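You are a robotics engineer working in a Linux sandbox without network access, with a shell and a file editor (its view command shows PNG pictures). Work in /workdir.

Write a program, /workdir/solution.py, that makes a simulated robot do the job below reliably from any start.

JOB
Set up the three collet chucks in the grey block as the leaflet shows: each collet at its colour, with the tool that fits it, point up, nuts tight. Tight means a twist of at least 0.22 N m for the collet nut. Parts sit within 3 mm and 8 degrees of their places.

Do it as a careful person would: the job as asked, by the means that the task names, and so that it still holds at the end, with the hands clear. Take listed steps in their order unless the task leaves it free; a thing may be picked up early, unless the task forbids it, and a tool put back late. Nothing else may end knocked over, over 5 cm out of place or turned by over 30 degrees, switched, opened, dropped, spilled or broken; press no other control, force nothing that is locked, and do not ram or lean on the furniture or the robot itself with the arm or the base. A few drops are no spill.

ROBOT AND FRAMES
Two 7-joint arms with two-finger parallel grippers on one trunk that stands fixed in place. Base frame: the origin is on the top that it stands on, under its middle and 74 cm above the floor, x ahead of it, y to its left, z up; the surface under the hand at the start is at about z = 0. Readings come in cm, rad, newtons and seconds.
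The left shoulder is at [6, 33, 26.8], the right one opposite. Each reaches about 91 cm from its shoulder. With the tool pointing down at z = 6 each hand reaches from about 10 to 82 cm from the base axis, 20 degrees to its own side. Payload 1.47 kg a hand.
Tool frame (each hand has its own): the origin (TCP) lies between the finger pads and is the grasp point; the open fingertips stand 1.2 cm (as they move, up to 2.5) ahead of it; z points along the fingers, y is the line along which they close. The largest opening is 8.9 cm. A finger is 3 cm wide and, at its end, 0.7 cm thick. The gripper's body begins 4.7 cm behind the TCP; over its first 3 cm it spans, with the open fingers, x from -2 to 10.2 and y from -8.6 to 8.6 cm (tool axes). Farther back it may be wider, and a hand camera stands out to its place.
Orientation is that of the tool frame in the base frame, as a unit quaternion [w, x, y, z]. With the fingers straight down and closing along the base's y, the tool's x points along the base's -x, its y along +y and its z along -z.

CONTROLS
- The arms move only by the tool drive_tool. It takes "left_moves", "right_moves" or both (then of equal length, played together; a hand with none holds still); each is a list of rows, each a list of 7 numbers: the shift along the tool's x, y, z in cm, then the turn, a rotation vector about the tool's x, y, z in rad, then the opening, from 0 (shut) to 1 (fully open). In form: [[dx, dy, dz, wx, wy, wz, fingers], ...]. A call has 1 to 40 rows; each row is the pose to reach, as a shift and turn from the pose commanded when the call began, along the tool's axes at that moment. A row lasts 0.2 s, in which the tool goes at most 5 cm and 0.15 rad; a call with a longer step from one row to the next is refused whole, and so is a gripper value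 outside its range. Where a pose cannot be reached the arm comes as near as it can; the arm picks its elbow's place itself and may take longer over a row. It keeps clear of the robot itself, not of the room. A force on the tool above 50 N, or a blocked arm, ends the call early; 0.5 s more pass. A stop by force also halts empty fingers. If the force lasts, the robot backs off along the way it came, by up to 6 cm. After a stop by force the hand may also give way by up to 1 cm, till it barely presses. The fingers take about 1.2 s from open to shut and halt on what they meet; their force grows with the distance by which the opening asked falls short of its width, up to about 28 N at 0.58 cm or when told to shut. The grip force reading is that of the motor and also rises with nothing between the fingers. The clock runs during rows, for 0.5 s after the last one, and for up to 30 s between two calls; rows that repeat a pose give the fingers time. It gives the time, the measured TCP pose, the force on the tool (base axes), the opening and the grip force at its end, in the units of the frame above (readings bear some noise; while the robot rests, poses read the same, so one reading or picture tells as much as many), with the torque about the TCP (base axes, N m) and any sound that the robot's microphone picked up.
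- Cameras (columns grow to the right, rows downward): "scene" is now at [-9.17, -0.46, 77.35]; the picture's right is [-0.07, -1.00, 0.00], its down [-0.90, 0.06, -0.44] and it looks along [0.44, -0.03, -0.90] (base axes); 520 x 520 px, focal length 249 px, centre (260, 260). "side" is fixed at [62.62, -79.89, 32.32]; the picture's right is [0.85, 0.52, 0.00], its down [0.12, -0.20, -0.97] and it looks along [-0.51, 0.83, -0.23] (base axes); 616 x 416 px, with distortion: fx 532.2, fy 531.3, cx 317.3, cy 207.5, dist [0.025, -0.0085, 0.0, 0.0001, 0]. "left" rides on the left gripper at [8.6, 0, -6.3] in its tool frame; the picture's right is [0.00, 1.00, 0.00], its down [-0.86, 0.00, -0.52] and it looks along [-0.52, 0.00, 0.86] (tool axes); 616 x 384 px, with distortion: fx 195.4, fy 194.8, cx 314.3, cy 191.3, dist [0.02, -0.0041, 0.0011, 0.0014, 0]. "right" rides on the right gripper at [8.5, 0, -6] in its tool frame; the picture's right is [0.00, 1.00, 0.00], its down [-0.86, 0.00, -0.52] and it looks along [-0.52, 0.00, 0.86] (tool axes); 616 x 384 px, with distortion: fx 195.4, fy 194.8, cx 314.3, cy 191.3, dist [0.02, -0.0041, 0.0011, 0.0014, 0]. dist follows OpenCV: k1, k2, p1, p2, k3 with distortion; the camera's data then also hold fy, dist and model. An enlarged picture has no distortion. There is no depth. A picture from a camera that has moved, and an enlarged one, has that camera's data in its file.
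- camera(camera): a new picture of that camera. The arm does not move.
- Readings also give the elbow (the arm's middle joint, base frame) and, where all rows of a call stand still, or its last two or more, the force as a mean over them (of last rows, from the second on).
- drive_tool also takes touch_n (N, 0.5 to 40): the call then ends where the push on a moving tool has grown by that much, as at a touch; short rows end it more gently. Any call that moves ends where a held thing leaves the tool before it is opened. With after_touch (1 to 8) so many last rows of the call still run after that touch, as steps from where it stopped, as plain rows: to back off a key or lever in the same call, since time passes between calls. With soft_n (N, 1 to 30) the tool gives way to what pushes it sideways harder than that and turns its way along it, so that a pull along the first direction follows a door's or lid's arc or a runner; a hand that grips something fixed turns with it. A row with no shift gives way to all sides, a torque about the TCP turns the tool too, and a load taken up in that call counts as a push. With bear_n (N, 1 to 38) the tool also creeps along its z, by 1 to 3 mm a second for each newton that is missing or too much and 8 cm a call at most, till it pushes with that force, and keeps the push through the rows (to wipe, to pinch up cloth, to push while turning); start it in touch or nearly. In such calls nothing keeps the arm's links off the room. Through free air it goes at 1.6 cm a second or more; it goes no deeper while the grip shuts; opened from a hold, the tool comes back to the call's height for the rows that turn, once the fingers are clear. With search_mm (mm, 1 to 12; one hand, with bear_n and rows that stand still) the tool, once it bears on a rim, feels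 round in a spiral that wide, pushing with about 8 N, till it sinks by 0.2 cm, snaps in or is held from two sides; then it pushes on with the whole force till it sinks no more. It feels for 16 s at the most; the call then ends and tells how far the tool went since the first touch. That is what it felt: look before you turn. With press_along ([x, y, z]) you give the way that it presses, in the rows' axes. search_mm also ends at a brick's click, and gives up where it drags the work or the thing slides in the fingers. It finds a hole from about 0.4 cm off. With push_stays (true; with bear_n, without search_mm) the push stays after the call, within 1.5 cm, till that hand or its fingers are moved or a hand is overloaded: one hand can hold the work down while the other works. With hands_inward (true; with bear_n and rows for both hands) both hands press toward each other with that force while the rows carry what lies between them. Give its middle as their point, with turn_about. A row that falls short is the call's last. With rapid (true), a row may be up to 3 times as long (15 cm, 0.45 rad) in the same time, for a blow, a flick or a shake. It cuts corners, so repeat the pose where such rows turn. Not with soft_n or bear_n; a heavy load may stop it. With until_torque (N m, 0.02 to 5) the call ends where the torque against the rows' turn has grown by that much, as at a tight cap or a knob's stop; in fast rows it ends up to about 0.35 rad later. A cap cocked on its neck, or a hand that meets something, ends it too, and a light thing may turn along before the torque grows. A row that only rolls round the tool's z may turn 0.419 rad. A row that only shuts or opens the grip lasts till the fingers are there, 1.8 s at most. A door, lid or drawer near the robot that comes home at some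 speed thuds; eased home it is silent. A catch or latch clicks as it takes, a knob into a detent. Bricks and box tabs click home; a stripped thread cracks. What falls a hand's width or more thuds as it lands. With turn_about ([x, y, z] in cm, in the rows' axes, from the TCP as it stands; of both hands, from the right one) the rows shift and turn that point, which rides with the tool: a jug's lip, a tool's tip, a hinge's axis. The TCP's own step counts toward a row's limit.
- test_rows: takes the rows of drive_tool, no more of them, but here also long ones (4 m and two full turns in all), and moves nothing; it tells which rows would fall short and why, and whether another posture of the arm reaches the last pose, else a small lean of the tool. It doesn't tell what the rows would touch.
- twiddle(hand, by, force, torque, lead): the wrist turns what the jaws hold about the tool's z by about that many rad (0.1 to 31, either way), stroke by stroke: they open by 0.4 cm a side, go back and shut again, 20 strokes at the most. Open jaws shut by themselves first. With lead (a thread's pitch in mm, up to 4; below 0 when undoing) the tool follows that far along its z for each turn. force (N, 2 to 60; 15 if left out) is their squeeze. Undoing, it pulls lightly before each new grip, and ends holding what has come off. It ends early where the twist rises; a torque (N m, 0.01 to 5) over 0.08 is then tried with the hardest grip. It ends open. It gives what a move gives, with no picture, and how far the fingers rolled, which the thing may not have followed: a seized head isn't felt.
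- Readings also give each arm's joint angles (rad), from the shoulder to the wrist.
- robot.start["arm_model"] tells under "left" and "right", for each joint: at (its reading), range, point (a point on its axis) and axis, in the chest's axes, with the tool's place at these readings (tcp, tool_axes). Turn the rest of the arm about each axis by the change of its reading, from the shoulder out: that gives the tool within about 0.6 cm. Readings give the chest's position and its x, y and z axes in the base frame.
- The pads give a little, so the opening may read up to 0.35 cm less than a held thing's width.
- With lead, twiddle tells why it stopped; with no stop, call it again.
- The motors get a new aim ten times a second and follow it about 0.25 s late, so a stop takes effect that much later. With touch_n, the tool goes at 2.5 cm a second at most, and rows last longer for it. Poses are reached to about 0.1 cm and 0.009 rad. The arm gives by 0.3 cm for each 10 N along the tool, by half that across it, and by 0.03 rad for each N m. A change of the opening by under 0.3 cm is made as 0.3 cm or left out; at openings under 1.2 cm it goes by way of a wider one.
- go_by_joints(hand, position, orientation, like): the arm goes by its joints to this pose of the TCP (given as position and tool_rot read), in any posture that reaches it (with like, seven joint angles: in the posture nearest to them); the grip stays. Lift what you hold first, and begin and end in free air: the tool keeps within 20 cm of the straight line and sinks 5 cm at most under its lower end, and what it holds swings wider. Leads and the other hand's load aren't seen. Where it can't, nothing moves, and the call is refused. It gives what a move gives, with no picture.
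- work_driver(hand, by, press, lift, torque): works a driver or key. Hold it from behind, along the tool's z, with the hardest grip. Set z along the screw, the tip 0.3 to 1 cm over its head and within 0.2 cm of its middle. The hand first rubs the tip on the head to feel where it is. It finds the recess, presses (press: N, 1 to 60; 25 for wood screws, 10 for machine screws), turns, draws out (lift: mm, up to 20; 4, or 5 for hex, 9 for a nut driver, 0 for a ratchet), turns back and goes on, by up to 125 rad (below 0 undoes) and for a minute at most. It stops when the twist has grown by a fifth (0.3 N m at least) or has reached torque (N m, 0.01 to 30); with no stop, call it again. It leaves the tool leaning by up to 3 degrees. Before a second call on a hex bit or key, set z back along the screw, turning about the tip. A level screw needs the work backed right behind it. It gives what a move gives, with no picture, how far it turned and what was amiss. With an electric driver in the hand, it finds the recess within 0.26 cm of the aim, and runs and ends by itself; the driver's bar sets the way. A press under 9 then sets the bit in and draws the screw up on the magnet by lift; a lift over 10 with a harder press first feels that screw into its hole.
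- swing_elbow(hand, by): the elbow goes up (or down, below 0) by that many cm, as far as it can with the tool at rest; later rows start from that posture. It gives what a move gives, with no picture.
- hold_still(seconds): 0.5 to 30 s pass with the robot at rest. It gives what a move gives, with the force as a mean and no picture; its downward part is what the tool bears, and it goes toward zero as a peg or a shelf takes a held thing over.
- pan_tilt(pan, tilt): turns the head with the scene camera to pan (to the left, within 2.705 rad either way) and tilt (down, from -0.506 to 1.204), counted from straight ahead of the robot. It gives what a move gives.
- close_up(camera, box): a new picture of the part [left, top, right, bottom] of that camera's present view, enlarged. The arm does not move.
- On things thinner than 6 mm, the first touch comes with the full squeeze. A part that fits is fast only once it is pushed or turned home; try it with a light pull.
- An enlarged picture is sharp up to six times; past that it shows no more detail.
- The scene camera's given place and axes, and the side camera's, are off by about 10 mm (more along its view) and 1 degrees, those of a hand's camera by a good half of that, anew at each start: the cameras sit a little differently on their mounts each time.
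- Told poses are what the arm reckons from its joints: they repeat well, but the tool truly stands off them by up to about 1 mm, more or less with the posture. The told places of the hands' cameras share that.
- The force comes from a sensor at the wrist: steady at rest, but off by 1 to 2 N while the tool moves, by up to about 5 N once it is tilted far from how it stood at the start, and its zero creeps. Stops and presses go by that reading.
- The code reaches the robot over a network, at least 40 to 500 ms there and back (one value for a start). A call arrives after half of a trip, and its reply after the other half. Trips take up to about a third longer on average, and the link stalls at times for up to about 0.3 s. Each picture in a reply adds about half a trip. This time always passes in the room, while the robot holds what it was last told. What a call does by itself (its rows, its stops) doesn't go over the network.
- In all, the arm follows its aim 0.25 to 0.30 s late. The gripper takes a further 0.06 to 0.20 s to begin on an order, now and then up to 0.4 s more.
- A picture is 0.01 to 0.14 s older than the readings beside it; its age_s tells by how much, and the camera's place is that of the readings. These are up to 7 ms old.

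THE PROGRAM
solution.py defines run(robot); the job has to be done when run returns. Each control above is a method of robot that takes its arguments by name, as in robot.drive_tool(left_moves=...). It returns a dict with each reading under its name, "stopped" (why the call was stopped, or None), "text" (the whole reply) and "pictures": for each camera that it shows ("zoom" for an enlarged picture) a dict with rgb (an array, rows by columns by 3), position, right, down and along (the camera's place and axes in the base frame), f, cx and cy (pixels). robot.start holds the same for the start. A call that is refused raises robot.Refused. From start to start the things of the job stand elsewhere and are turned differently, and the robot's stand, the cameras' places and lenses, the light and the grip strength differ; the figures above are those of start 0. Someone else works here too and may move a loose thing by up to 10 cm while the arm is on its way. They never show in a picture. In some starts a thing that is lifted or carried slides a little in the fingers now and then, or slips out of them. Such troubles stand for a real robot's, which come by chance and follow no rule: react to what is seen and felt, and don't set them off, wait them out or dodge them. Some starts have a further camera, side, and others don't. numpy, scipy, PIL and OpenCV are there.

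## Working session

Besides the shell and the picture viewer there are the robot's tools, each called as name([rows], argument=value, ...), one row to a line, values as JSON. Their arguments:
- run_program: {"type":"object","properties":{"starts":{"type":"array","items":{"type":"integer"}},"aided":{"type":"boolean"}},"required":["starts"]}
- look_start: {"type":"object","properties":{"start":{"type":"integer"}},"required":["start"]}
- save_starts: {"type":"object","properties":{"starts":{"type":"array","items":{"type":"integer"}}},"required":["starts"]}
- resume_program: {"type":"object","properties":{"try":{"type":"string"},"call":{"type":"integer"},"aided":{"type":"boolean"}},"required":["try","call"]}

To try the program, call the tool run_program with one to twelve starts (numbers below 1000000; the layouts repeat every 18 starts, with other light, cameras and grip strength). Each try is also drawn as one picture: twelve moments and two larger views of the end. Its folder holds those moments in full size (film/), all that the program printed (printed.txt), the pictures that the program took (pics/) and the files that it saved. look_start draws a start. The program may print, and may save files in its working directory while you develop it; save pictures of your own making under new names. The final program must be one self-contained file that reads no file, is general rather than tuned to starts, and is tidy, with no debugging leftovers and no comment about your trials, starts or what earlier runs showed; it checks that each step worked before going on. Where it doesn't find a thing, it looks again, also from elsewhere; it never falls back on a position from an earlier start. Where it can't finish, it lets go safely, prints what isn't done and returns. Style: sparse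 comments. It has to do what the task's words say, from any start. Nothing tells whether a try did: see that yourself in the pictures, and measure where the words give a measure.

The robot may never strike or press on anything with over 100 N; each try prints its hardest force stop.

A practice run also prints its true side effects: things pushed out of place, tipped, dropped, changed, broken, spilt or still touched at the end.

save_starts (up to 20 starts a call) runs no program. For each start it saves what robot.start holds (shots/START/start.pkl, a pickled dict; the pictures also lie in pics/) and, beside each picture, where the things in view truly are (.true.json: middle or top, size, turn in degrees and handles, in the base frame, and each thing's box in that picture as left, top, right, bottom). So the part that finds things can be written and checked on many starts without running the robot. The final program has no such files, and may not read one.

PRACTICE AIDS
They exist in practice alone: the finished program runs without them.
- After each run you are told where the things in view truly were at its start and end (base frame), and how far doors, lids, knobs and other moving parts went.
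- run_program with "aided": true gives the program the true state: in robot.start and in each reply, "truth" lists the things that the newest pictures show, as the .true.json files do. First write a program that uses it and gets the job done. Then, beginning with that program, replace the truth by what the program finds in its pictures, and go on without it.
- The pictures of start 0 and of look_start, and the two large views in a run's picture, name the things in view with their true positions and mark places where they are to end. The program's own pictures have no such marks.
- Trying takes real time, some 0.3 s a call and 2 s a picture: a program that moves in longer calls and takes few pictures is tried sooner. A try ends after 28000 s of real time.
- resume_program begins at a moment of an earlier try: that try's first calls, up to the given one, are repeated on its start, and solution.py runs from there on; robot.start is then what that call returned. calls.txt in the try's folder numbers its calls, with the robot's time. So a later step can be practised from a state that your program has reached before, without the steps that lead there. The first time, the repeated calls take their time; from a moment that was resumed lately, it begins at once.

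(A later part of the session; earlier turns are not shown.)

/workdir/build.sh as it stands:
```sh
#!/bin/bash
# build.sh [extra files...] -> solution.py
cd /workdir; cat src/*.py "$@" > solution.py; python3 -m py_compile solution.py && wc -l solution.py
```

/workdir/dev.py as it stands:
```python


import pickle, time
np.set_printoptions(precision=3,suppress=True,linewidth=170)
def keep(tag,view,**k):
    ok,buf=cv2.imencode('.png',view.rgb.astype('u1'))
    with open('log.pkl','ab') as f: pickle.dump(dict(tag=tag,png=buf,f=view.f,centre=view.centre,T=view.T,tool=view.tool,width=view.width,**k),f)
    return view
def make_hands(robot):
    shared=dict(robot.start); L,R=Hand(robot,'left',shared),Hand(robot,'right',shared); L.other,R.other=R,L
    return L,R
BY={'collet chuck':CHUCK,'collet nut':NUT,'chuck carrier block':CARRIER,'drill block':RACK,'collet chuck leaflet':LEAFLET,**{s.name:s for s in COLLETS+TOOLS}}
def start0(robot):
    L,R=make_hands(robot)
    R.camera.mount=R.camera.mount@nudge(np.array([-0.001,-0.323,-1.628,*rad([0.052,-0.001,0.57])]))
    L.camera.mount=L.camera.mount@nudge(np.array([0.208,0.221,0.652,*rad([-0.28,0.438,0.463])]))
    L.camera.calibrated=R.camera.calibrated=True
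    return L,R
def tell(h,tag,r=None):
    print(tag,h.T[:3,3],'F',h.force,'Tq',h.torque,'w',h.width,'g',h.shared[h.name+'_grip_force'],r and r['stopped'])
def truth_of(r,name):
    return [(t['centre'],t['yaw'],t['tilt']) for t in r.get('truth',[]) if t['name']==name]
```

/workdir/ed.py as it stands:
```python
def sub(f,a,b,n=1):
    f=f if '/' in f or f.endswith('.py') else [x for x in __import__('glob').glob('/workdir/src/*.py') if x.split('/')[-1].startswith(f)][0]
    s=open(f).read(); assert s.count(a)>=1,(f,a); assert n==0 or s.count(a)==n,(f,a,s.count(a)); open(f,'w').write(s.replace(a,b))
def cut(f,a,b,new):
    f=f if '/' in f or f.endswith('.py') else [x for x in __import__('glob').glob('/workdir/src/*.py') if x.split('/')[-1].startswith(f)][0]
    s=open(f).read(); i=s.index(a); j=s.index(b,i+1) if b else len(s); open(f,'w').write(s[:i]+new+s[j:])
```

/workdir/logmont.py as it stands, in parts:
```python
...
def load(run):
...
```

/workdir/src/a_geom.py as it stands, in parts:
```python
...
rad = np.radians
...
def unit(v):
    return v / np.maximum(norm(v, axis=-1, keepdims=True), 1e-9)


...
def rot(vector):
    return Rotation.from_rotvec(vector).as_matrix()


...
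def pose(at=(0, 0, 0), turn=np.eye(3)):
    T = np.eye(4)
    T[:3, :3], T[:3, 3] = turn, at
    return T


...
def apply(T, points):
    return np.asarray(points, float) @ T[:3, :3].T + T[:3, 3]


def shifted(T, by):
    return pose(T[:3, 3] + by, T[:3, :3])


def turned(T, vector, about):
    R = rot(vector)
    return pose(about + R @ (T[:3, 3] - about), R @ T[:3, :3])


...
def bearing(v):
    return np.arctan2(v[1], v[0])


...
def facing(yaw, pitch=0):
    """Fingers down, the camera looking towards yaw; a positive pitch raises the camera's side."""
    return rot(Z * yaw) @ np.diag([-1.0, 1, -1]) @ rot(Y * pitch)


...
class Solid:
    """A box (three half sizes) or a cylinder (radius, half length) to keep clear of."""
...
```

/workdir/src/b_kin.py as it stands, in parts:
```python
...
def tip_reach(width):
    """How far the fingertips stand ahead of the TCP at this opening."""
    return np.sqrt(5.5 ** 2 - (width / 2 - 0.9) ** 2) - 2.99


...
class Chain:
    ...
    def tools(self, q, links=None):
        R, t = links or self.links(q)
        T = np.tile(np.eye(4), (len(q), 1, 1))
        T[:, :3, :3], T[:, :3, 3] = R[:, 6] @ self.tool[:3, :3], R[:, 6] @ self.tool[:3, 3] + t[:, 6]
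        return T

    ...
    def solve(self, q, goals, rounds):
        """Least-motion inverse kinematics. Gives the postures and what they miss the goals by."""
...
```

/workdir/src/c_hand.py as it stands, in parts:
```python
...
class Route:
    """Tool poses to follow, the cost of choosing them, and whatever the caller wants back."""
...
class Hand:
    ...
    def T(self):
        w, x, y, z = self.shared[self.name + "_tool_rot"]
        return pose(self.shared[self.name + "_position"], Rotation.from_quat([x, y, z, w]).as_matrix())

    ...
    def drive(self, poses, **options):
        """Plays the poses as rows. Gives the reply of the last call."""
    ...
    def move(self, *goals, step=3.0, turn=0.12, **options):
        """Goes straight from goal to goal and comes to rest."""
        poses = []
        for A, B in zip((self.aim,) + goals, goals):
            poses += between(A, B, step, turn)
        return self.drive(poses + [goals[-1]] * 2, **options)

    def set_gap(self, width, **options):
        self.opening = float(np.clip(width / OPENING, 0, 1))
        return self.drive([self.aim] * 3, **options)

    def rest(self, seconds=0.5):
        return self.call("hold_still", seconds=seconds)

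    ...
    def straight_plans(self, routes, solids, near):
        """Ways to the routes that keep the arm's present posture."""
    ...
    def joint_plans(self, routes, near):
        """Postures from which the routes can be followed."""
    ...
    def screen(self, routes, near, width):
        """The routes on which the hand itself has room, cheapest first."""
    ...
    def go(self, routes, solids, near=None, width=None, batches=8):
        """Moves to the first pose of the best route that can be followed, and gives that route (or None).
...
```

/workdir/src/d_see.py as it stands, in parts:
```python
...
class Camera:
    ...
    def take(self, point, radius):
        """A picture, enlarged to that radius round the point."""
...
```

```bash
cd /workdir; cat > m0.py <<'EOF'
def scene0():
    S=dict(block=Solid(pose((27,-5,2.7)),(3.9,13.5,2.7)),leaf=Solid(pose((53.6,1.2,13.3),rot(Z*rad(-106)))@pose((0,1,-1),rot(X*rad(54))),(21,16.5,1.5)),carrier=Solid(pose((30.5,24,2.7)),(2.9,10,2.7)),
       rack=Solid(pose((45.8,-33.1,1.5),rot(Z*rad(-5))),(2,7,1.5)),c0=Solid(pose((14.3,20.5,4.8)),(2.3,4.8)),c1=Solid(pose((22,19.7,4.8)),(2.3,4.8)),c2=Solid(pose((20.7,10.9,2.2)),(5,2.4)))
    for k,(x,y,r,h) in dict(blue=(19.3,-36.3,1,3.4),n0=(17.9,-19.4,1.9,2.05),n1=(28.3,-34.3,1.9,2.05),n2=(37.6,-26.4,1.9,2.05),red=(25.8,-27,1,3.4),yellow=(7.5,-14.3,1,3.4),
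          drill=(45.8,-33.1,.4,9.3),reamer=(45.4,-37.9,.5,9.3),tap=(46.2,-28.4,.6,9.3)).items(): S[k]=Solid(pose((x,y,h/2)),(r,h/2))
    return S
def but(S,*k): return [s for n,s in S.items() if n not in k]
def shot(h,tag,r=5,at=(0,0,2)): return keep(tag,h.camera.take(apply(h.T,at),r))
def park(h,S):
    s=1 if h.name=='left' else -1
    return h.go([Route(0,pose((8,s*68,32),facing(rad(s*90+a)))) for a in(-90,90)],but(S))
def grab(h,S,name,xy,tipz,w,yaws=range(0,360,30),gap=1.6,lift=6,tag=None):
    z=tipz+tip_reach(w); h.set_gap(w+gap)
    r=h.go([Route(0,pose((*xy,z+lift),facing(rad(a))),pose((*xy,z),facing(rad(a))),tag=a) for a in yaws],but(S),but(S,name))
    print('yaw',r.tag); shot(h,'pre '+name,6,(0,0,6))
    rep=h.move(r.poses[1],step=1.5); tell(h,'down',rep)
    rep=h.set_gap(0); tell(h,'shut',rep); shot(h,'held '+name)
    rep=h.move(r.poses[0],step=1.5); h.rest(); tell(h,'lifted',rep); v=shot(h,'lifted '+name)
    del S[name]
    return r.tag,z
EOF
cat > m1.py <<'EOF'
def run(robot):
    L,R=start0(robot); S=scene0()
    park(R,S)
    a,z=grab(L,S,'c1',(22,19.7),6.9,3.06,lift=8)
    L.load=np.array([(0,0,z-k,2.4) for k in(1.5,3.5,5.7)])
    # slots along local x must end along y
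    routes=[Route(0,pose((27,2.5,z+7),facing(rad(a+t-158))),pose((27,2.5,z+1),facing(rad(a+t-158)))) for t in(90,270)]
    r=L.go(routes,but(S),but(S,'block')); L.rest(); tell(L,'hover'); shot(L,'hover',7,(0,0,7))
    rep=L.move(shifted(r.poses[0],-Z*3),step=1.5); tell(L,'part',rep); shot(L,'part',7,(0,0,4))
    rep=L.move(shifted(r.poses[0],-Z*8),step=.3,touch_n=6); tell(L,'touch',rep); print(rep['text']); shot(L,'touch',5)
    rep=L.drive([L.aim]*5,bear_n=8); tell(L,'bear',rep); print(rep['text'])
    for s in(1,-1):
        rep=L.move(turned(L.aim,Z*s*.3,L.aim[:3,3]),turn=.02,until_torque=.3); tell(L,'turn',rep); print(np.degrees(bearing(L.T[:3,1])))
    rep=L.move(turned(L.aim,Z*.06,L.aim[:3,3]))
    L.set_gap(4.6); rep=L.move(shifted(L.aim,Z*8)); L.load=np.zeros((0,4)); shot(L,'after',7,(0,0,10))
    print(truth_of(robot.camera(camera='left'),'collet chuck'))
    S['c1']=Solid(pose((27,2.5,5.4)),(2.3,5.2))
    park(L,S)
    a,z=grab(R,S,'red',(25.8,-27),2.2,2.0)
    R.load=np.array([(0,0,z-1.5,1.6)])
    r=R.go([Route(0,pose((27,2.5,z+11.3),facing(rad(a))),pose((27,2.5,z+8),facing(rad(a)))) for a in range(0,360,30)],but(S),but(S,'c1')); R.rest(); tell(R,'hover'); shot(R,'hover',4,(0,0,4))
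    rep=R.move(shifted(r.poses[0],-Z*5),step=.3,touch_n=4); tell(R,'touch',rep); print(rep['text'],z); shot(R,'touch',4)
    print(truth_of(robot.camera(camera='right'),'red collet'))
EOF
./build.sh dev.py m0.py m1.py
```

```text
1232 solution.py
```

run_program(starts=[0], aided=true)

```text
start 0: the program crashed; ended at 38 s after 33 calls; force stops 0; side effects: chuck is still touched; picture: runs/011_start0/film.png
truly, at the start (base frame, cm): collet chuck middle [14.3, 20.5, 4.8], turned -136.0 degrees; red collet middle [25.8, -27.0, 1.7], turned 135.0 degrees; gold drill middle [45.8, -33.1, 4.9], turned -95.0 degrees; collet chuck middle [22.0, 19.7, 4.8], turned 158.0 degrees; blue collet middle [19.3, -36.3, 1.7], turned 56.0 degrees; silver reamer middle [45.4, -37.9, 4.9], turned -95.0 degrees; collet chuck middle [20.7, 10.9, 2.2], turned 33.0 degrees; yellow collet middle [7.5, -14.3, 1.7], turned 96.0 degrees; black tap middle [46.2, -28.4, 4.9], turned -95.0 degrees; collet nut middle [17.9, -19.4, 1.0], turned 176.0 degrees; collet nut middle [37.6, -26.4, 1.0], turned 49.0 degrees; collet nut middle [28.3, -34.3, 1.0], turned -47.0 degrees; collet chuck leaflet middle [53.6, 1.2, 13.3], turned -106.0 degrees; chuck carrier block middle [30.5, 24.0, 2.7], turned -90.0 degrees; drill block middle [45.8, -33.1, 1.5], turned -95.0 degrees
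truly, at the end (base frame, cm): collet chuck middle [14.3, 20.5, 4.8], turned -136.0 degrees; red collet middle [25.8, -27.0, 1.7], turned 135.0 degrees; gold drill middle [45.8, -33.1, 4.9], turned -95.0 degrees; collet chuck middle [42.9, -4.5, 30.7], turned 166.0 degrees; blue collet middle [19.3, -36.3, 1.7], turned 56.0 degrees; silver reamer middle [45.4, -37.9, 4.9], turned -95.0 degrees; collet chuck middle [20.7, 10.9, 2.2], turned 33.0 degrees; yellow collet middle [7.5, -14.3, 1.7], turned 96.0 degrees; black tap middle [46.2, -28.4, 4.9], turned -95.0 degrees; collet nut middle [17.9, -19.4, 1.0], turned 176.0 degrees; collet nut middle [37.6, -26.4, 1.0], turned 49.0 degrees; collet nut middle [28.3, -34.3, 1.0], turned -47.0 degrees; collet chuck leaflet middle [53.6, 1.2, 13.3], turned -106.0 degrees; chuck carrier block middle [30.5, 24.0, 2.7], turned -90.0 degrees
yaw 150
down [22.01 19.76  9.37] F [ 0.1  0.  -0.2] Tq [ 0.   -0.01  0.  ] w 4.65 g 0.1 None
shut [22.   19.75  9.38] F [-0.2 -0.1  0.2] Tq [ 0.   -0.03  0.01] w 3.05 g 27.8 None
lifted [22.01 19.73 17.36] F [ 0.   0.  -4.5] Tq [-0.01 -0.01  0.  ] w 3.05 g 27.8 None
hover [40.75 -1.2  33.22] F [-0.3  0.1 -4.5] Tq [0.08 0.03 0.04] w 3.05 g 27.4 None
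Traceback (most recent call last):
  File "solution.py", line 1218, in run
    rep=L.move(shifted(r.poses[0],-Z*3),step=1.5); tell(L,'part',rep); shot(L,'part',7,(0,0,4))
                       ^^^^^^^
AttributeError: 'NoneType' object has no attribute 'poses'
```

```bash
cd /workdir; cut -c1-260 runs/011_start0/calls.txt | tail -22
```

```text
7 11.3 s test_rows
8 13.4 s go_by_joints
9 15.5 s go_by_joints
10 17.6 s go_by_joints
11 18.8 s hold_still
12 19.1 s test_rows
13 19.4 s close_up
14 22.1 s drive_tool
15 24.1 s drive_tool
16 24.4 s close_up
17 27.0 s drive_tool
18 28.3 s hold_still
19 28.6 s close_up
20 29.1 s test_rows
21 30.4 s go_by_joints
22 33.4 s go_by_joints
23 34.0 s test_rows
24 34.5 s test_rows
25 35.1 s test_rows
26 35.7 s test_rows
27 37.2 s hold_still
28 37.5 s close_up
```

```bash
cd /workdir; cat >> dev.py <<'EOF'
_test=Hand.test
def _t(self,poses):
    s=_test(self,poses)
    if 'every row is in reach' not in s: print('  TEST',self.name,len(poses),poses[-1][:3,3],s[:400].replace('\n',' '))
    return s
Hand.test=_t
_call=Hand.call
def _c(self,control,**a):
    try: r=_call(self,control,**a)
    except self.robot.Refused as e: print('  REFUSED',control,a if control!='drive_tool' else '',e); raise
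    if r.get('stopped') and not {'touch_n','until_torque'}&set(a): print('  STOPPED',control,r['stopped'])
    return r
Hand.call=_c
EOF
cat > m1b.py <<'EOF'
def run(robot):
    L,R=start0(robot); S=scene0(); del S['c1']; a,z=150,9.37
    print(L.q)
    L.load=np.array([(0,0,z-k,2.4) for k in(1.5,3.5,5.7)])
    routes=[Route(0,pose((27,2.5,z+7),facing(rad(a+t-158))),pose((27,2.5,z+1),facing(rad(a+t-158)))) for t in(90,270)]
    print(L.screen(routes,but(S,'block'),L.width), [(c,r.poses[0][:3,0]) for c,r,p in L.straight_plans(routes,but(S),but(S,'block'))], [(c,q) for c,r,q in L.joint_plans(routes,but(S,'block'))])
    r=L.go(routes,but(S),but(S,'block')); L.rest(); tell(L,'hover')
EOF
./build.sh dev.py m0.py m1b.py
```

```text
1229 solution.py
```

resume_program(try="011_start0", call=19, aided=true)

```text
start 0: the program crashed; ended at 29 s after 0 calls; force stops 0; side effects: chuck is still touched; picture: runs/012_start0/film.png
truly, at the start (base frame, cm): collet chuck middle [14.3, 20.5, 4.8], turned -136.0 degrees; red collet middle [25.8, -27.0, 1.7], turned 135.0 degrees; gold drill middle [45.8, -33.1, 4.9], turned -95.0 degrees; collet chuck middle [22.0, 19.7, 4.8], turned 158.0 degrees; blue collet middle [19.3, -36.3, 1.7], turned 56.0 degrees; silver reamer middle [45.4, -37.9, 4.9], turned -95.0 degrees; collet chuck middle [20.7, 10.9, 2.2], turned 33.0 degrees; yellow collet middle [7.5, -14.3, 1.7], turned 96.0 degrees; black tap middle [46.2, -28.4, 4.9], turned -95.0 degrees; collet nut middle [17.9, -19.4, 1.0], turned 176.0 degrees; collet nut middle [37.6, -26.4, 1.0], turned 49.0 degrees; collet nut middle [28.3, -34.3, 1.0], turned -47.0 degrees; collet chuck leaflet middle [53.6, 1.2, 13.3], turned -106.0 degrees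; chuck carrier block middle [30.5, 24.0, 2.7], turned -90.0 degrees; drill block middle [45.8, -33.1, 1.5], turned -95.0 degrees
truly, at the end (base frame, cm): collet chuck middle [14.3, 20.5, 4.8], turned -136.0 degrees; red collet middle [25.8, -27.0, 1.7], turned 135.0 degrees; gold drill middle [45.8, -33.1, 4.9], turned -95.0 degrees; collet chuck middle [22.0, 19.7, 12.8], turned 158.0 degrees; blue collet middle [19.3, -36.3, 1.7], turned 56.0 degrees; silver reamer middle [45.4, -37.9, 4.9], turned -95.0 degrees; collet chuck middle [20.7, 10.9, 2.2], turned 33.0 degrees; yellow collet middle [7.5, -14.3, 1.7], turned 96.0 degrees; black tap middle [46.2, -28.4, 4.9], turned -95.0 degrees; collet nut middle [17.9, -19.4, 1.0], turned 176.0 degrees; collet nut middle [37.6, -26.4, 1.0], turned 49.0 degrees; collet nut middle [28.3, -34.3, 1.0], turned -47.0 degrees; chuck carrier block middle [30.5, 24.0, 2.7], turned -90.0 degrees; collet chuck leaflet middle [53.6, 1.2, 13.3], turned -106.0 degrees
Traceback (most recent call last):
  File "solution.py", line 1224, in run
    L,R=start0(robot); S=scene0(); del S['c1']; a,z=150,9.37
        ~~~~~~^^^^^^^
  File "solution.py", line 1181, in start0
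    L,R=make_hands(robot)
        ~~~~~~~~~~^^^^^^^
  File "solution.py", line 1177, in make_hands
    shared=dict(robot.start); L,R=Hand(robot,'left',shared),Hand(robot,'right',shared); L.other,R.other=R,L
                                  ~~~~^^^^^^^^^^^^^^^^^^^^^
  File "solution.py", line 268, in __init__
    self.camera = Camera(self)
                  ~~~~~~^^^^^^
  File "solution.py", line 681, in __init__
    self.hand, self.full = hand, hand.robot.start["pictures"][hand.name]
                                 ~~~~~~~~~~~~~~~~~~~~~~~~~~~~^^^^^^^^^^^
KeyError: 'left'
```

```bash
cd /workdir; python3 - <<'EOF'
from ed import *
sub('dev.py',"def make_hands(robot):\n","""def make_hands(robot):
    for n in('left','right'):
        if n not in robot.start['pictures']: robot.start['pictures'][n]=robot.camera(camera=n)['pictures'][n]
""")
sub('m1b.py',"print(L.q)","print(L.q); import os; print(os.getcwd(),os.path.exists('/workdir/cal.pkl'),list(robot.start))")
EOF
./build.sh dev.py m0.py m1b.py
```

```text
1231 solution.py
```

resume_program(try="011_start0", call=19, aided=true)

```text
start 0: the program ran to its end; ended at 38 s after 15 calls; force stops 0; side effects: chuck is still touched; picture: runs/013_start0/film.png
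truly, at the start (base frame, cm): collet chuck middle [14.3, 20.5, 4.8], turned -136.0 degrees; red collet middle [25.8, -27.0, 1.7], turned 135.0 degrees; gold drill middle [45.8, -33.1, 4.9], turned -95.0 degrees; collet chuck middle [22.0, 19.7, 4.8], turned 158.0 degrees; blue collet middle [19.3, -36.3, 1.7], turned 56.0 degrees; silver reamer middle [45.4, -37.9, 4.9], turned -95.0 degrees; collet chuck middle [20.7, 10.9, 2.2], turned 33.0 degrees; yellow collet middle [7.5, -14.3, 1.7], turned 96.0 degrees; black tap middle [46.2, -28.4, 4.9], turned -95.0 degrees; collet nut middle [17.9, -19.4, 1.0], turned 176.0 degrees; collet nut middle [37.6, -26.4, 1.0], turned 49.0 degrees; collet nut middle [28.3, -34.3, 1.0], turned -47.0 degrees; collet chuck leaflet middle [53.6, 1.2, 13.3], turned -106.0 degrees; chuck carrier block middle [30.5, 24.0, 2.7], turned -90.0 degrees; drill block middle [45.8, -33.1, 1.5], turned -95.0 degrees
truly, at the end (base frame, cm): collet chuck middle [14.3, 20.5, 4.8], turned -136.0 degrees; red collet middle [25.8, -27.0, 1.7], turned 135.0 degrees; gold drill middle [45.8, -33.1, 4.9], turned -95.0 degrees; collet chuck middle [42.8, -4.4, 30.6], turned 166.0 degrees; blue collet middle [19.3, -36.3, 1.7], turned 56.0 degrees; silver reamer middle [45.4, -37.9, 4.9], turned -95.0 degrees; collet chuck middle [20.7, 10.9, 2.2], turned 33.0 degrees; yellow collet middle [7.5, -14.3, 1.7], turned 96.0 degrees; black tap middle [46.2, -28.4, 4.9], turned -95.0 degrees; collet nut middle [17.9, -19.4, 1.0], turned 176.0 degrees; collet nut middle [37.6, -26.4, 1.0], turned 49.0 degrees; collet nut middle [28.3, -34.3, 1.0], turned -47.0 degrees; collet chuck leaflet middle [53.6, 1.2, 13.3], turned -106.0 degrees; chuck carrier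 block middle [30.5, 24.0, 2.7], turned -90.0 degrees

  REFUSED go_by_joints {'hand': 'left', 'position': [27.640090339090502, -13.025205200429376, 37.55763031568444], 'orientation': [0.41569984808211013, 0.6293193759111441, -0.5932614634152069, 0.28141001303039304], 'like': [1.9495417714712218, -0.5832890856213161, -0.8309279290735863, 2.3929531963704487, 0.6010736300119386, 0.35070815373262665, -0.984253399228695]} it found no way there; nothing moved
  TEST left 1 [27.    2.5  10.37] left hand would fall short: row 1 (row 1: joint 1 at its end (1 is at the shoulder); short by 0.5 cm and 0.035 rad; another posture of the arm reaches the last pose)
  REFUSED go_by_joints {'hand': 'left', 'position': [30.920644199815783, -11.859734704609622, 33.18735531340056], 'orientation': [0.3547479457831801, 0.6666188177609742, -0.5795441176983425, 0.3064341077798366], 'like': [1.8409792885723042, -0.4761406369689224, -0.778926062858863, 2.4418440442822544, 0.7021474839369153, 0.2548106941737622, -1.0735219246124519]} it found no way there; nothing moved
  TEST left 1 [27.    2.5  10.37] left hand would fall short: row 1 (row 1: joint 1 at its end (1 is at the shoulder); short by 0.5 cm and 0.035 rad; another posture of the arm reaches the last pose)
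  REFUSED go_by_joints {'hand': 'left', 'position': [30.099414035784136, -12.24208283669629, 33.10755882113873], 'orientation': [0.37597208421169176, 0.6629616849679394, -0.5803296584780293, 0.28695693692392454], 'like': [1.9361102858925068, -0.5163576769864708, -0.8662333336362376, 2.437600200063592, 0.641774154156743, 0.2729882535675768, -1.0252578500666583]} it found no way there; nothing moved
  REFUSED go_by_joints {'hand': 'left', 'position': [31.787830427065117, -11.212275347164425, 34.22252957550664], 'orientation': [0.4692116845341625, 0.8809724579852204, 0.06037726472428527, 0.009083461482623399], 'like': [1.6494251527581223, -0.4378540103429869, -0.5951455332395993, 2.4453974662912668, 0.7851005353331505, 0.24046537278526176, 0.4310533454155536]} it found no way there; nothing moved
  REFUSED go_by_joints {'hand': 'left', 'position': [32.25231342702177, -10.571828655986675, 35.903317347655545], 'orientation': [0.4728359915270241, 0.8779624972974928, 0.054331016124350914, 0.05153755080231884], 'like': [1.424197545399639, -0.42701458529277697, -0.3754430792372871, 2.4462877875153235, 0.8577532583205378, 0.23697618085018862, 0.37306652949735475]} it found no way there; nothing moved
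hover [40.68 -1.13 33.15] F [-0.3  0.5 -4.8] Tq [0.03 0.01 0.01] w 3.05 g 27.9 None
```

```bash
cd /workdir; head -5 runs/013_start0/printed.txt | cut -c1-1500; python3 - <<'EOF'
import pickle,numpy as np
np.set_printoptions(precision=3,suppress=True,linewidth=170)
d=pickle.load(open('/workdir/shots/0/start.pkl','rb'))
for h in ('left','right'):
    m=d['arm_model'][h]; print(h,np.array(m['range']).T, np.array(m['axis'])[0], m['at'])
EOF
```

```text
[ 2.005 -0.663 -0.902  2.569  2.571 -1.096 -2.161]
/workdir/runs/013_start0 True ['stopped', 'text', 't', 'left_position', 'left_tool_rot', 'left_ft_force', 'left_torque', 'left_width', 'left_grip_force', 'left_joint angles', 'left_elbow', 'right_position', 'right_tool_rot', 'right_ft_force', 'right_torque', 'right_width', 'right_grip_force', 'right_joint angles', 'right_elbow', 'chest position', 'chest axes', 'head pan, tilt', '2.12 times; it has an f, cx and cy of its own', 'truth', 'pictures', 'arm_model']
[<<run_path>.Route object at 0x7fa224bfbc50>, <<run_path>.Route object at 0x7fa223e883e0>] [] [(np.float64(0.7228242840075687), array([ 1.957, -0.427, -0.948,  2.479, -0.421,  0.965, -0.407])), (np.float64(0.7318502505884101), array([ 1.767, -0.346, -0.774,  2.488, -0.301,  0.929, -0.503])), (np.float64(1.0953192040471382), array([ 1.384, -0.27 , -0.406,  2.495, -0.135,  0.9  ,  2.506])), (np.float64(1.159469290916396), array([ 0.933, -0.248,  0.033,  2.497,  0.011,  0.893,  2.39 ]))]
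  TEST left 1 [27.    2.5  10.37] left hand would fall short: row 1 (row 1: joint 1 at its end (1 is at the shoulder); short by 0.6 cm and 0.035 rad; another posture of the arm reaches the last pose)
  REFUSED go_by_joints {'hand': 'left', 'position': [27.640090339090502, -13.025205200429376, 37.55763031568444], 'orientation': [0.41569984808211013, 0.6293193759111441, -0.5932614634152069, 0.28141001303039304], 'like': [1.9495417714712218, -0.5832890856213161, -0.8309279290735863, 2.3929531963704487, 0.6010736300119386, 0.35070815373262665, -0.984253399228695]} it found no way there; nothing moved
left [[-3.054 -2.025 -3.054 -0.052 -3.054 -1.658 -3.054]
 [ 3.054  2.059  3.054  3.159  3.054  3.107  3.054]] [ 0.  0. -1.] [0.63268, -0.66165, -0.3564, 2.28359, -0.21782, 1.48929, -2.77525]
right [[-3.054 -2.025 -3.054 -0.052 -3.054 -1.658 -3.054]
 [ 3.054  2.059  3.054  3.159  3.054  3.107  3.054]] [0. 0. 1.] [0.69866, -0.11973, 0.03159, 1.8579, 0.00349, 1.40255, -2.41292]
```

View /workdir/runs/011_start0/film.png

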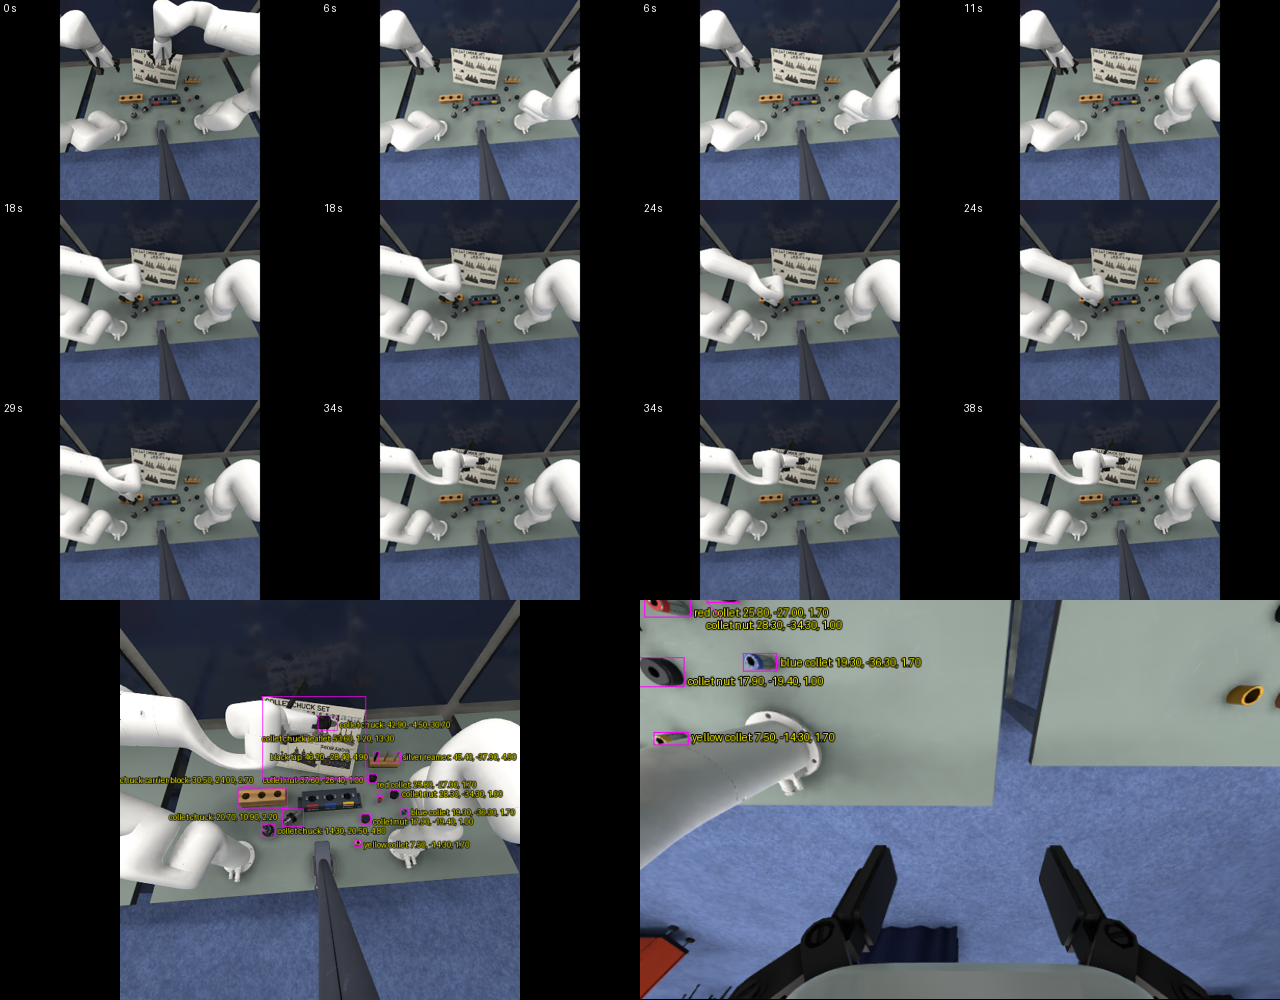

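```bash
cd /workdir; cat > m1b.py <<'EOF'
def gbj(h,q,like=True):
    T=h.chain.tools(np.array([q]))[0]; x,y,z,w=Rotation.from_matrix(T[:3,:3]).as_quat()
    try:
        _call(h,'go_by_joints',hand=h.name,position=T[:3,3].tolist(),orientation=[float(v) for v in(w,x,y,z)],**({'like':list(map(float,q))} if like else {})); h.aim=h.T
        print('ok ',np.array(q),T[:3,3],T[:3,2],'->',h.q); return True
    except h.robot.Refused as e: print('no ',np.array(q),T[:3,3],T[:3,2],str(e)[:40],'|',_test(h,[T])[:150]); return False
def run(robot):
    L,R=start0(robot); q0=L.q; print(q0,R.q,R.shared['right_elbow'])
    goal=np.array([1.957,-0.6,-0.948,2.379,-0.421,0.965,-0.407])
    for s in(.3,.5,.7,.85,1):
        if gbj(L,q0+s*(goal-q0)): gbj(L,q0)
    gbj(L,q0+.5*(goal-q0),False)
EOF
./build.sh dev.py m0.py m1b.py
```

```text
1236 solution.py
```

resume_program(try="011_start0", call=22, aided=true)

```text
start 0: the program ran to its end; ended at 38 s after 14 calls; force stops 0; side effects: chuck is still touched; picture: runs/014_start0/film.png
truly, at the start (base frame, cm): collet chuck middle [14.3, 20.5, 4.8], turned -136.0 degrees; red collet middle [25.8, -27.0, 1.7], turned 135.0 degrees; gold drill middle [45.8, -33.1, 4.9], turned -95.0 degrees; collet chuck middle [22.0, 19.7, 4.8], turned 158.0 degrees; blue collet middle [19.3, -36.3, 1.7], turned 56.0 degrees; silver reamer middle [45.4, -37.9, 4.9], turned -95.0 degrees; collet chuck middle [20.7, 10.9, 2.2], turned 33.0 degrees; yellow collet middle [7.5, -14.3, 1.7], turned 96.0 degrees; black tap middle [46.2, -28.4, 4.9], turned -95.0 degrees; collet nut middle [17.9, -19.4, 1.0], turned 176.0 degrees; collet nut middle [37.6, -26.4, 1.0], turned 49.0 degrees; collet nut middle [28.3, -34.3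, 1.0], turned -47.0 degrees; collet chuck leaflet middle [53.6, 1.2, 13.3], turned -106.0 degrees; chuck carrier block middle [30.5, 24.0, 2.7], turned -90.0 degrees; drill block middle [45.8, -33.1, 1.5], turned -95.0 degrees
truly, at the end (base frame, cm): collet chuck middle [14.3, 20.5, 4.8], turned -136.0 degrees; red collet middle [25.8, -27.0, 1.7], turned 135.0 degrees; gold drill middle [45.8, -33.1, 4.9], turned -95.0 degrees; collet chuck middle [42.9, -4.5, 30.7], turned 166.0 degrees; blue collet middle [19.3, -36.3, 1.7], turned 56.0 degrees; silver reamer middle [45.4, -37.9, 4.9], turned -95.0 degrees; collet chuck middle [20.7, 10.9, 2.2], turned 33.0 degrees; yellow collet middle [7.5, -14.3, 1.7], turned 96.0 degrees; black tap middle [46.2, -28.4, 4.9], turned -95.0 degrees; collet nut middle [17.9, -19.4, 1.0], turned 176.0 degrees; collet nut middle [37.6, -26.4, 1.0], turned 49.0 degrees; collet nut middle [28.3, -34.3, 1.0], turned -47.0 degrees; collet chuck leaflet middle [53.6, 1.2, 13.3], turned -106.0 degrees; chuck carrier block middle [30.5, 24.0, 2.7], turned -90.0 degrees
[ 1.918 -0.611 -0.78   2.403  1.682 -0.429 -1.621] [-1.487 -0.436 -0.019  2.197 -0.007  1.382 -1.508] [5.31, -25.4, 55.6]
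no  [ 1.93  -0.608 -0.83   2.396  1.051 -0.011 -1.257] [37.233 -9.759 39.677] [ 0.2   -0.918 -0.341] it found no way there; nothing moved | every row is in reach
no  [ 1.938 -0.605 -0.864  2.391  0.631  0.268 -1.014] [ 31.697 -11.933  38.629] [-0.044 -0.893 -0.447] it found no way there; nothing moved | every row is in reach
no  [ 1.945 -0.603 -0.898  2.386  0.21   0.547 -0.771] [ 27.629 -10.167  33.482] [-0.174 -0.717 -0.675] it found no way there; nothing moved | every row is in reach
no  [ 1.951 -0.602 -0.923  2.383 -0.106  0.756 -0.589] [27.254 -6.299 28.439] [-0.148 -0.501 -0.853] it found no way there; nothing moved | every row is in reach
no  [ 1.957 -0.6   -0.948  2.379 -0.421  0.965 -0.407] [29.692 -0.736 24.067] [-0.017 -0.239 -0.971] it found no way there; nothing moved | every row is in reach
no  [ 1.938 -0.605 -0.864  2.391  0.631  0.268 -1.014] [ 31.697 -11.933  38.629] [-0.044 -0.893 -0.447] it found no way there; nothing moved | every row is in reach
```

```bash
cd /workdir; python3 - <<'EOF'
from ed import *
cut('m1b.py','    goal=np',None,'''    T0=L.T
    for d in((0,0,-8),(0,0,3),(0,0,8),(8,0,0),(-8,0,0),(0,8,0),(0,-8,0)):
        q=L.chain.solve(L.q[None],(T0@pose(d))[None],20)[0][0]; print(d)
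        if gbj(L,q):
            if not gbj(L,q0): L.move(T0)
''')
EOF
./build.sh dev.py m0.py m1b.py
```

```text
1237 solution.py
```

resume_program(try="011_start0", call=22, aided=true)

```text
start 0: the program ran to its end; ended at 57 s after 16 calls; force stops 0; side effects: chuck is still touched; picture: runs/015_start0/film.png
truly, at the start (base frame, cm): collet chuck middle [14.3, 20.5, 4.8], turned -136.0 degrees; red collet middle [25.8, -27.0, 1.7], turned 135.0 degrees; gold drill middle [45.8, -33.1, 4.9], turned -95.0 degrees; collet chuck middle [22.0, 19.7, 4.8], turned 158.0 degrees; blue collet middle [19.3, -36.3, 1.7], turned 56.0 degrees; silver reamer middle [45.4, -37.9, 4.9], turned -95.0 degrees; collet chuck middle [20.7, 10.9, 2.2], turned 33.0 degrees; yellow collet middle [7.5, -14.3, 1.7], turned 96.0 degrees; black tap middle [46.2, -28.4, 4.9], turned -95.0 degrees; collet nut middle [17.9, -19.4, 1.0], turned 176.0 degrees; collet nut middle [37.6, -26.4, 1.0], turned 49.0 degrees; collet nut middle [28.3, -34.3, 1.0], turned -47.0 degrees; collet chuck leaflet middle [53.6, 1.2, 13.3], turned -106.0 degrees; chuck carrier block middle [30.5, 24.0, 2.7], turned -90.0 degrees; drill block middle [45.8, -33.1, 1.5], turned -95.0 degrees
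truly, at the end (base frame, cm): collet chuck middle [14.3, 20.5, 4.8], turned -136.0 degrees; red collet middle [25.8, -27.0, 1.7], turned 135.0 degrees; gold drill middle [45.8, -33.1, 4.9], turned -95.0 degrees; collet chuck middle [42.7, -4.4, 30.8], turned 166.0 degrees; blue collet middle [19.3, -36.3, 1.7], turned 56.0 degrees; silver reamer middle [45.4, -37.9, 4.9], turned -95.0 degrees; collet chuck middle [20.7, 10.9, 2.2], turned 33.0 degrees; yellow collet middle [7.5, -14.3, 1.7], turned 96.0 degrees; black tap middle [46.2, -28.4, 4.9], turned -95.0 degrees; collet nut middle [17.9, -19.4, 1.0], turned 176.0 degrees; collet nut middle [37.6, -26.4, 1.0], turned 49.0 degrees; collet nut middle [28.3, -34.3, 1.0], turned -47.0 degrees; collet chuck leaflet middle [53.6, 1.2, 13.3], turned -106.0 degrees; chuck carrier block middle [30.5, 24.0, 2.7], turned -90.0 degrees
[ 1.918 -0.611 -0.78   2.403  1.682 -0.429 -1.621] [-1.487 -0.436 -0.019  2.197 -0.007  1.382 -1.508] [5.31, -25.4, 55.6]
(0, 0, -8)
ok  [ 1.883 -0.877 -0.612  2.408  1.943 -0.684 -1.921] [36.775  4.528 37.329] [ 0.487 -0.711 -0.507] -> [ 1.871 -0.867 -0.606  2.412  1.943 -0.675 -1.913]
ok  [ 1.918 -0.611 -0.78   2.403  1.682 -0.429 -1.621] [40.624 -1.19  33.306] [ 0.488 -0.71  -0.507] -> [ 1.874 -0.586 -0.752  2.4    1.712 -0.398 -1.632]
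(0, 0, 3)
ok  [ 1.875 -0.476 -0.809  2.445  1.376 -0.304 -1.268] [42.131 -3.293 31.748] [ 0.487 -0.711 -0.507] -> [ 1.798 -0.45  -0.756  2.475  1.274 -0.271 -1.145]
ok  [ 1.918 -0.611 -0.78   2.403  1.682 -0.429 -1.621] [40.624 -1.19  33.306] [ 0.488 -0.71  -0.507] -> [ 1.888 -0.592 -0.759  2.4    1.703 -0.412 -1.63 ]
(0, 0, 8)
ok  [ 1.733 -0.136 -0.811  2.19   2.154 -0.015 -1.939] [44.565 -6.848 29.211] [ 0.487 -0.711 -0.507] -> [ 1.688 -0.133 -0.766  2.197  2.131 -0.01  -1.908]
ok  [ 1.918 -0.611 -0.78   2.403  1.682 -0.429 -1.621] [40.624 -1.19  33.306] [ 0.488 -0.71  -0.507] -> [ 1.887 -0.592 -0.761  2.396  1.714 -0.41  -1.641]
(8, 0, 0)
ok  [ 2.225 -0.618 -1.024  1.975  2.062 -0.591 -2.154] [44.941 -2.9   39.807] [ 0.487 -0.711 -0.507] -> [ 2.244 -0.644 -1.019  1.986  2.012 -0.614 -2.115]
ok  [ 1.918 -0.611 -0.78   2.403  1.682 -0.429 -1.621] [40.624 -1.19  33.306] [ 0.488 -0.71  -0.507] -> [ 1.871 -0.581 -0.749  2.396  1.721 -0.398 -1.641]
(-8, 0, 0)
ok  [ 1.94  -0.72  -0.815  2.798  1.043 -0.568 -0.968] [36.399  0.58  26.733] [ 0.487 -0.711 -0.507] -> [ 1.874 -0.688 -0.777  2.812  0.997 -0.522 -0.906]
ok  [ 1.918 -0.611 -0.78   2.403  1.682 -0.429 -1.621] [40.624 -1.19  33.306] [ 0.488 -0.71  -0.507] -> [ 1.887 -0.593 -0.761  2.407  1.684 -0.405 -1.613]
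(0, 8, 0)
ok  [ 1.94  -0.459 -0.617  2.342  1.729 -0.481 -1.458] [35.14  -6.51  35.459] [ 0.487 -0.711 -0.507] -> [ 1.939 -0.459 -0.618  2.34   1.735 -0.483 -1.464]
ok  [ 1.918 -0.611 -0.78   2.403  1.682 -0.429 -1.621] [40.624 -1.19  33.306] [ 0.488 -0.71  -0.507] -> [ 1.874 -0.588 -0.754  2.398  1.723 -0.398 -1.648]
(0, -8, 0)
ok  [ 1.942 -0.768 -0.988  2.348  1.783 -0.415 -1.979] [46.2    4.19  31.081] [ 0.487 -0.711 -0.507] -> [ 1.932 -0.766 -0.983  2.356  1.773 -0.408 -1.965]
ok  [ 1.918 -0.611 -0.78   2.403  1.682 -0.429 -1.621] [40.624 -1.19  33.306] [ 0.488 -0.71  -0.507] -> [ 1.878 -0.59  -0.756  2.4    1.714 -0.398 -1.639]
```

```bash
cd /workdir; python3 - <<'EOF'
from ed import *
cut('m1b.py','    T0=L.T',None,'''    T0=L.T; ax=unit(np.cross(-Z,T0[:3,2]))
    for T in [shifted(T0,d) for d in((-3,-9,6),(-9,-12,5))]+[turned(T0,ax*rad(a),T0[:3,3]) for a in(5,10,20,-20)]+[T0@pose(turn=rot(Z*a)) for a in(.4,-.4)]:
        q=L.chain.solve(L.q[None],T[None],30)[0][0]
        if gbj(L,q):
            if not gbj(L,q0,True,0): L.move(T0)
''')
sub('m1b.py','like=True):','like=True,say=1):'); sub('m1b.py',"        print('ok ',np.array(q),T[:3,3],T[:3,2],'->',h.q); return True","        say and print('ok ',np.array(q),T[:3,3],T[:3,2]); return True")
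EOF
./build.sh dev.py m0.py m1b.py
```

```text
1237 solution.py
```

resume_program(try="011_start0", call=22, aided=true)

```text
start 0: the program ran to its end; ended at 64 s after 18 calls; force stops 0; side effects: chuck is still touched; picture: runs/016_start0/film.png
truly, at the start (base frame, cm): collet chuck middle [14.3, 20.5, 4.8], turned -136.0 degrees; red collet middle [25.8, -27.0, 1.7], turned 135.0 degrees; gold drill middle [45.8, -33.1, 4.9], turned -95.0 degrees; collet chuck middle [22.0, 19.7, 4.8], turned 158.0 degrees; blue collet middle [19.3, -36.3, 1.7], turned 56.0 degrees; silver reamer middle [45.4, -37.9, 4.9], turned -95.0 degrees; collet chuck middle [20.7, 10.9, 2.2], turned 33.0 degrees; yellow collet middle [7.5, -14.3, 1.7], turned 96.0 degrees; black tap middle [46.2, -28.4, 4.9], turned -95.0 degrees; collet nut middle [17.9, -19.4, 1.0], turned 176.0 degrees; collet nut middle [37.6, -26.4, 1.0], turned 49.0 degrees; collet nut middle [28.3, -34.3, 1.0], turned -47.0 degrees; collet chuck leaflet middle [53.6, 1.2, 13.3], turned -106.0 degrees; chuck carrier block middle [30.5, 24.0, 2.7], turned -90.0 degrees; drill block middle [45.8, -33.1, 1.5], turned -95.0 degrees
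truly, at the end (base frame, cm): collet chuck middle [14.3, 20.5, 4.8], turned -136.0 degrees; red collet middle [25.8, -27.0, 1.7], turned 135.0 degrees; gold drill middle [45.8, -33.1, 4.9], turned -95.0 degrees; collet chuck middle [42.7, -4.5, 30.7], turned 166.0 degrees; blue collet middle [19.3, -36.3, 1.7], turned 56.0 degrees; silver reamer middle [45.4, -37.9, 4.9], turned -95.0 degrees; collet chuck middle [20.7, 10.9, 2.2], turned 33.0 degrees; yellow collet middle [7.5, -14.3, 1.7], turned 96.0 degrees; black tap middle [46.2, -28.4, 4.9], turned -95.0 degrees; collet nut middle [17.9, -19.4, 1.0], turned 176.0 degrees; collet nut middle [37.6, -26.4, 1.0], turned 49.0 degrees; collet nut middle [28.3, -34.3, 1.0], turned -47.0 degrees; collet chuck leaflet middle [53.6, 1.2, 13.3], turned -106.0 degrees; chuck carrier block middle [30.5, 24.0, 2.7], turned -90.0 degrees
[ 1.918 -0.611 -0.78   2.403  1.682 -0.429 -1.621] [-1.487 -0.436 -0.019  2.197 -0.007  1.382 -1.508] [5.31, -25.4, 55.6]
ok  [ 2.251 -0.375 -0.925  2.027  1.984 -0.53  -1.793] [ 37.67 -10.16  39.27] [ 0.487 -0.711 -0.507]
ok  [ 2.029 -0.231 -0.615  2.082  1.967 -0.501 -1.573] [ 31.67 -13.16  38.27] [ 0.487 -0.711 -0.507]
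ok  [ 1.909 -0.685 -0.799  2.592  1.157 -0.461 -1.137] [40.67 -1.16 33.27] [ 0.51  -0.745 -0.43 ]
ok  [ 2.078 -0.843 -0.943  2.671  0.916 -0.646 -1.042] [40.67 -1.16 33.27] [ 0.529 -0.773 -0.35 ]
ok  [ 2.235 -1.04  -1.155  2.775  0.52  -0.888 -0.937] [40.67 -1.16 33.27] [ 0.556 -0.811 -0.182]
ok  [ 2.467 -0.605 -1.197  1.889  2.25  -0.89  -2.282] [40.67 -1.16 33.27] [ 0.359 -0.525 -0.772]
ok  [ 1.932 -0.62  -0.79   2.404  1.673 -0.438 -2.018] [40.67 -1.16 33.27] [ 0.487 -0.711 -0.507]
ok  [ 1.803 -0.547 -0.713  2.385  1.791 -0.346 -1.296] [40.67 -1.16 33.27] [ 0.487 -0.711 -0.507]
```

```bash
cd /workdir; python3 - <<'EOF'
from ed import *
cut('m1b.py','    T0=L.T',None,'''    T0=L.T
    for d in ((-.6,0,0),(0,.4,0),(0,.8,0),(0,0,.8),(-.3,.2,.18),(-.6,.4,0),(-.6,.4,.36),(.6,.8,0)):
        q=q0+np.r_[0,0,0,0,d]
        if gbj(L,q):
            if not gbj(L,q0,True,0): L.move(T0)
    q=q0+np.r_[0,0,0,0,-.63,.42,.36]; T=L.chain.tools(q[None])[0]
    L.move(T); print(L.q); gbj(L,q+np.r_[0,0,0,0,-.4,.3,.2])
''')
EOF
./build.sh dev.py m0.py m1b.py
```

```text
1239 solution.py
```

resume_program(try="011_start0", call=22, aided=true)

```text
start 0: the program ran to its end; ended at 60 s after 21 calls; force stops 0; side effects: chuck is still touched; picture: runs/017_start0/film.png
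truly, at the start (base frame, cm): collet chuck middle [14.3, 20.5, 4.8], turned -136.0 degrees; red collet middle [25.8, -27.0, 1.7], turned 135.0 degrees; gold drill middle [45.8, -33.1, 4.9], turned -95.0 degrees; collet chuck middle [22.0, 19.7, 4.8], turned 158.0 degrees; blue collet middle [19.3, -36.3, 1.7], turned 56.0 degrees; silver reamer middle [45.4, -37.9, 4.9], turned -95.0 degrees; collet chuck middle [20.7, 10.9, 2.2], turned 33.0 degrees; yellow collet middle [7.5, -14.3, 1.7], turned 96.0 degrees; black tap middle [46.2, -28.4, 4.9], turned -95.0 degrees; collet nut middle [17.9, -19.4, 1.0], turned 176.0 degrees; collet nut middle [37.6, -26.4, 1.0], turned 49.0 degrees; collet nut middle [28.3, -34.3, 1.0], turned -47.0 degrees; collet chuck leaflet middle [53.6, 1.2, 13.3], turned -106.0 degrees; chuck carrier block middle [30.5, 24.0, 2.7], turned -90.0 degrees; drill block middle [45.8, -33.1, 1.5], turned -95.0 degrees
truly, at the end (base frame, cm): collet chuck middle [14.3, 20.5, 4.8], turned -136.0 degrees; red collet middle [25.8, -27.0, 1.7], turned 135.0 degrees; gold drill middle [45.8, -33.1, 4.9], turned -95.0 degrees; collet chuck middle [36.0, -14.8, 38.8], turned 145.0 degrees; blue collet middle [19.3, -36.3, 1.7], turned 56.0 degrees; silver reamer middle [45.4, -37.9, 4.9], turned -95.0 degrees; collet chuck middle [20.7, 10.9, 2.2], turned 33.0 degrees; yellow collet middle [7.5, -14.3, 1.7], turned 96.0 degrees; black tap middle [46.2, -28.4, 4.9], turned -95.0 degrees; collet nut middle [17.9, -19.4, 1.0], turned 176.0 degrees; collet nut middle [37.6, -26.4, 1.0], turned 49.0 degrees; collet nut middle [28.3, -34.3, 1.0], turned -47.0 degrees; collet chuck leaflet middle [53.6, 1.2, 13.3], turned -106.0 degrees
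[ 1.918 -0.611 -0.78   2.403  1.682 -0.429 -1.621] [-1.487 -0.436 -0.019  2.197 -0.007  1.382 -1.508] [5.31, -25.4, 55.6]
ok  [ 1.918 -0.611 -0.78   2.403  1.082 -0.429 -1.621] [43.705 -3.944 42.584] [ 0.562 -0.777 -0.283]
ok  [ 1.918 -0.611 -0.78   2.403  1.682 -0.029 -1.621] [34.341 -8.846 35.988] [ 0.191 -0.919 -0.345]
ok  [ 1.918 -0.611 -0.78   2.403  1.682  0.371 -1.621] [ 26.352 -13.341  40.599] [-0.136 -0.982 -0.129]
ok  [ 1.918 -0.611 -0.78   2.403  1.682 -0.429 -0.821] [40.625 -1.19  33.306] [ 0.488 -0.71  -0.507]
ok  [ 1.918 -0.611 -0.78   2.403  1.382 -0.229 -1.441] [39.478 -6.243 37.746] [ 0.376 -0.847 -0.376]
no  [ 1.918 -0.611 -0.78   2.403  1.082 -0.029 -1.621] [ 35.833 -10.179  40.48 ] [ 0.196 -0.924 -0.33 ] it found no way there; nothing moved | every row is in reach
no  [ 1.918 -0.611 -0.78   2.403  1.082 -0.029 -1.261] [ 35.833 -10.179  40.481] [ 0.196 -0.924 -0.33 ] it found no way there; nothing moved | every row is in reach
ok  [ 1.918 -0.611 -0.78   2.403  2.282  0.371 -1.621] [ 27.208 -13.43   41.28 ] [ 0.031 -1.     0.004]
[ 2.423 -0.908 -0.967  2.143  1.836 -0.464 -2.276]
no  [ 1.918 -0.611 -0.78   2.403  0.652  0.291 -1.061] [ 28.048 -12.803  39.748] [-0.098 -0.892 -0.442] it found no way there; nothing moved | every row is in reach
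```

```bash
cd /workdir; python3 - <<'EOF'
from ed import *
cut('m1b.py','    T0=L.T',None,'''    T0=L.T
    L.set_gap(8); L.rest(2)
    for d in ((-.6,.4,0),(-1,.7,.5),(-1.5,1,.8),(-2.1,1.4,1.2)):
        q=q0+np.r_[0,0,0,0,d]
        if gbj(L,q):
            print(L.q)
            if not gbj(L,q0,True,0): L.move(T0)
''')
EOF
./build.sh dev.py m0.py m1b.py
```

```text
1239 solution.py
```

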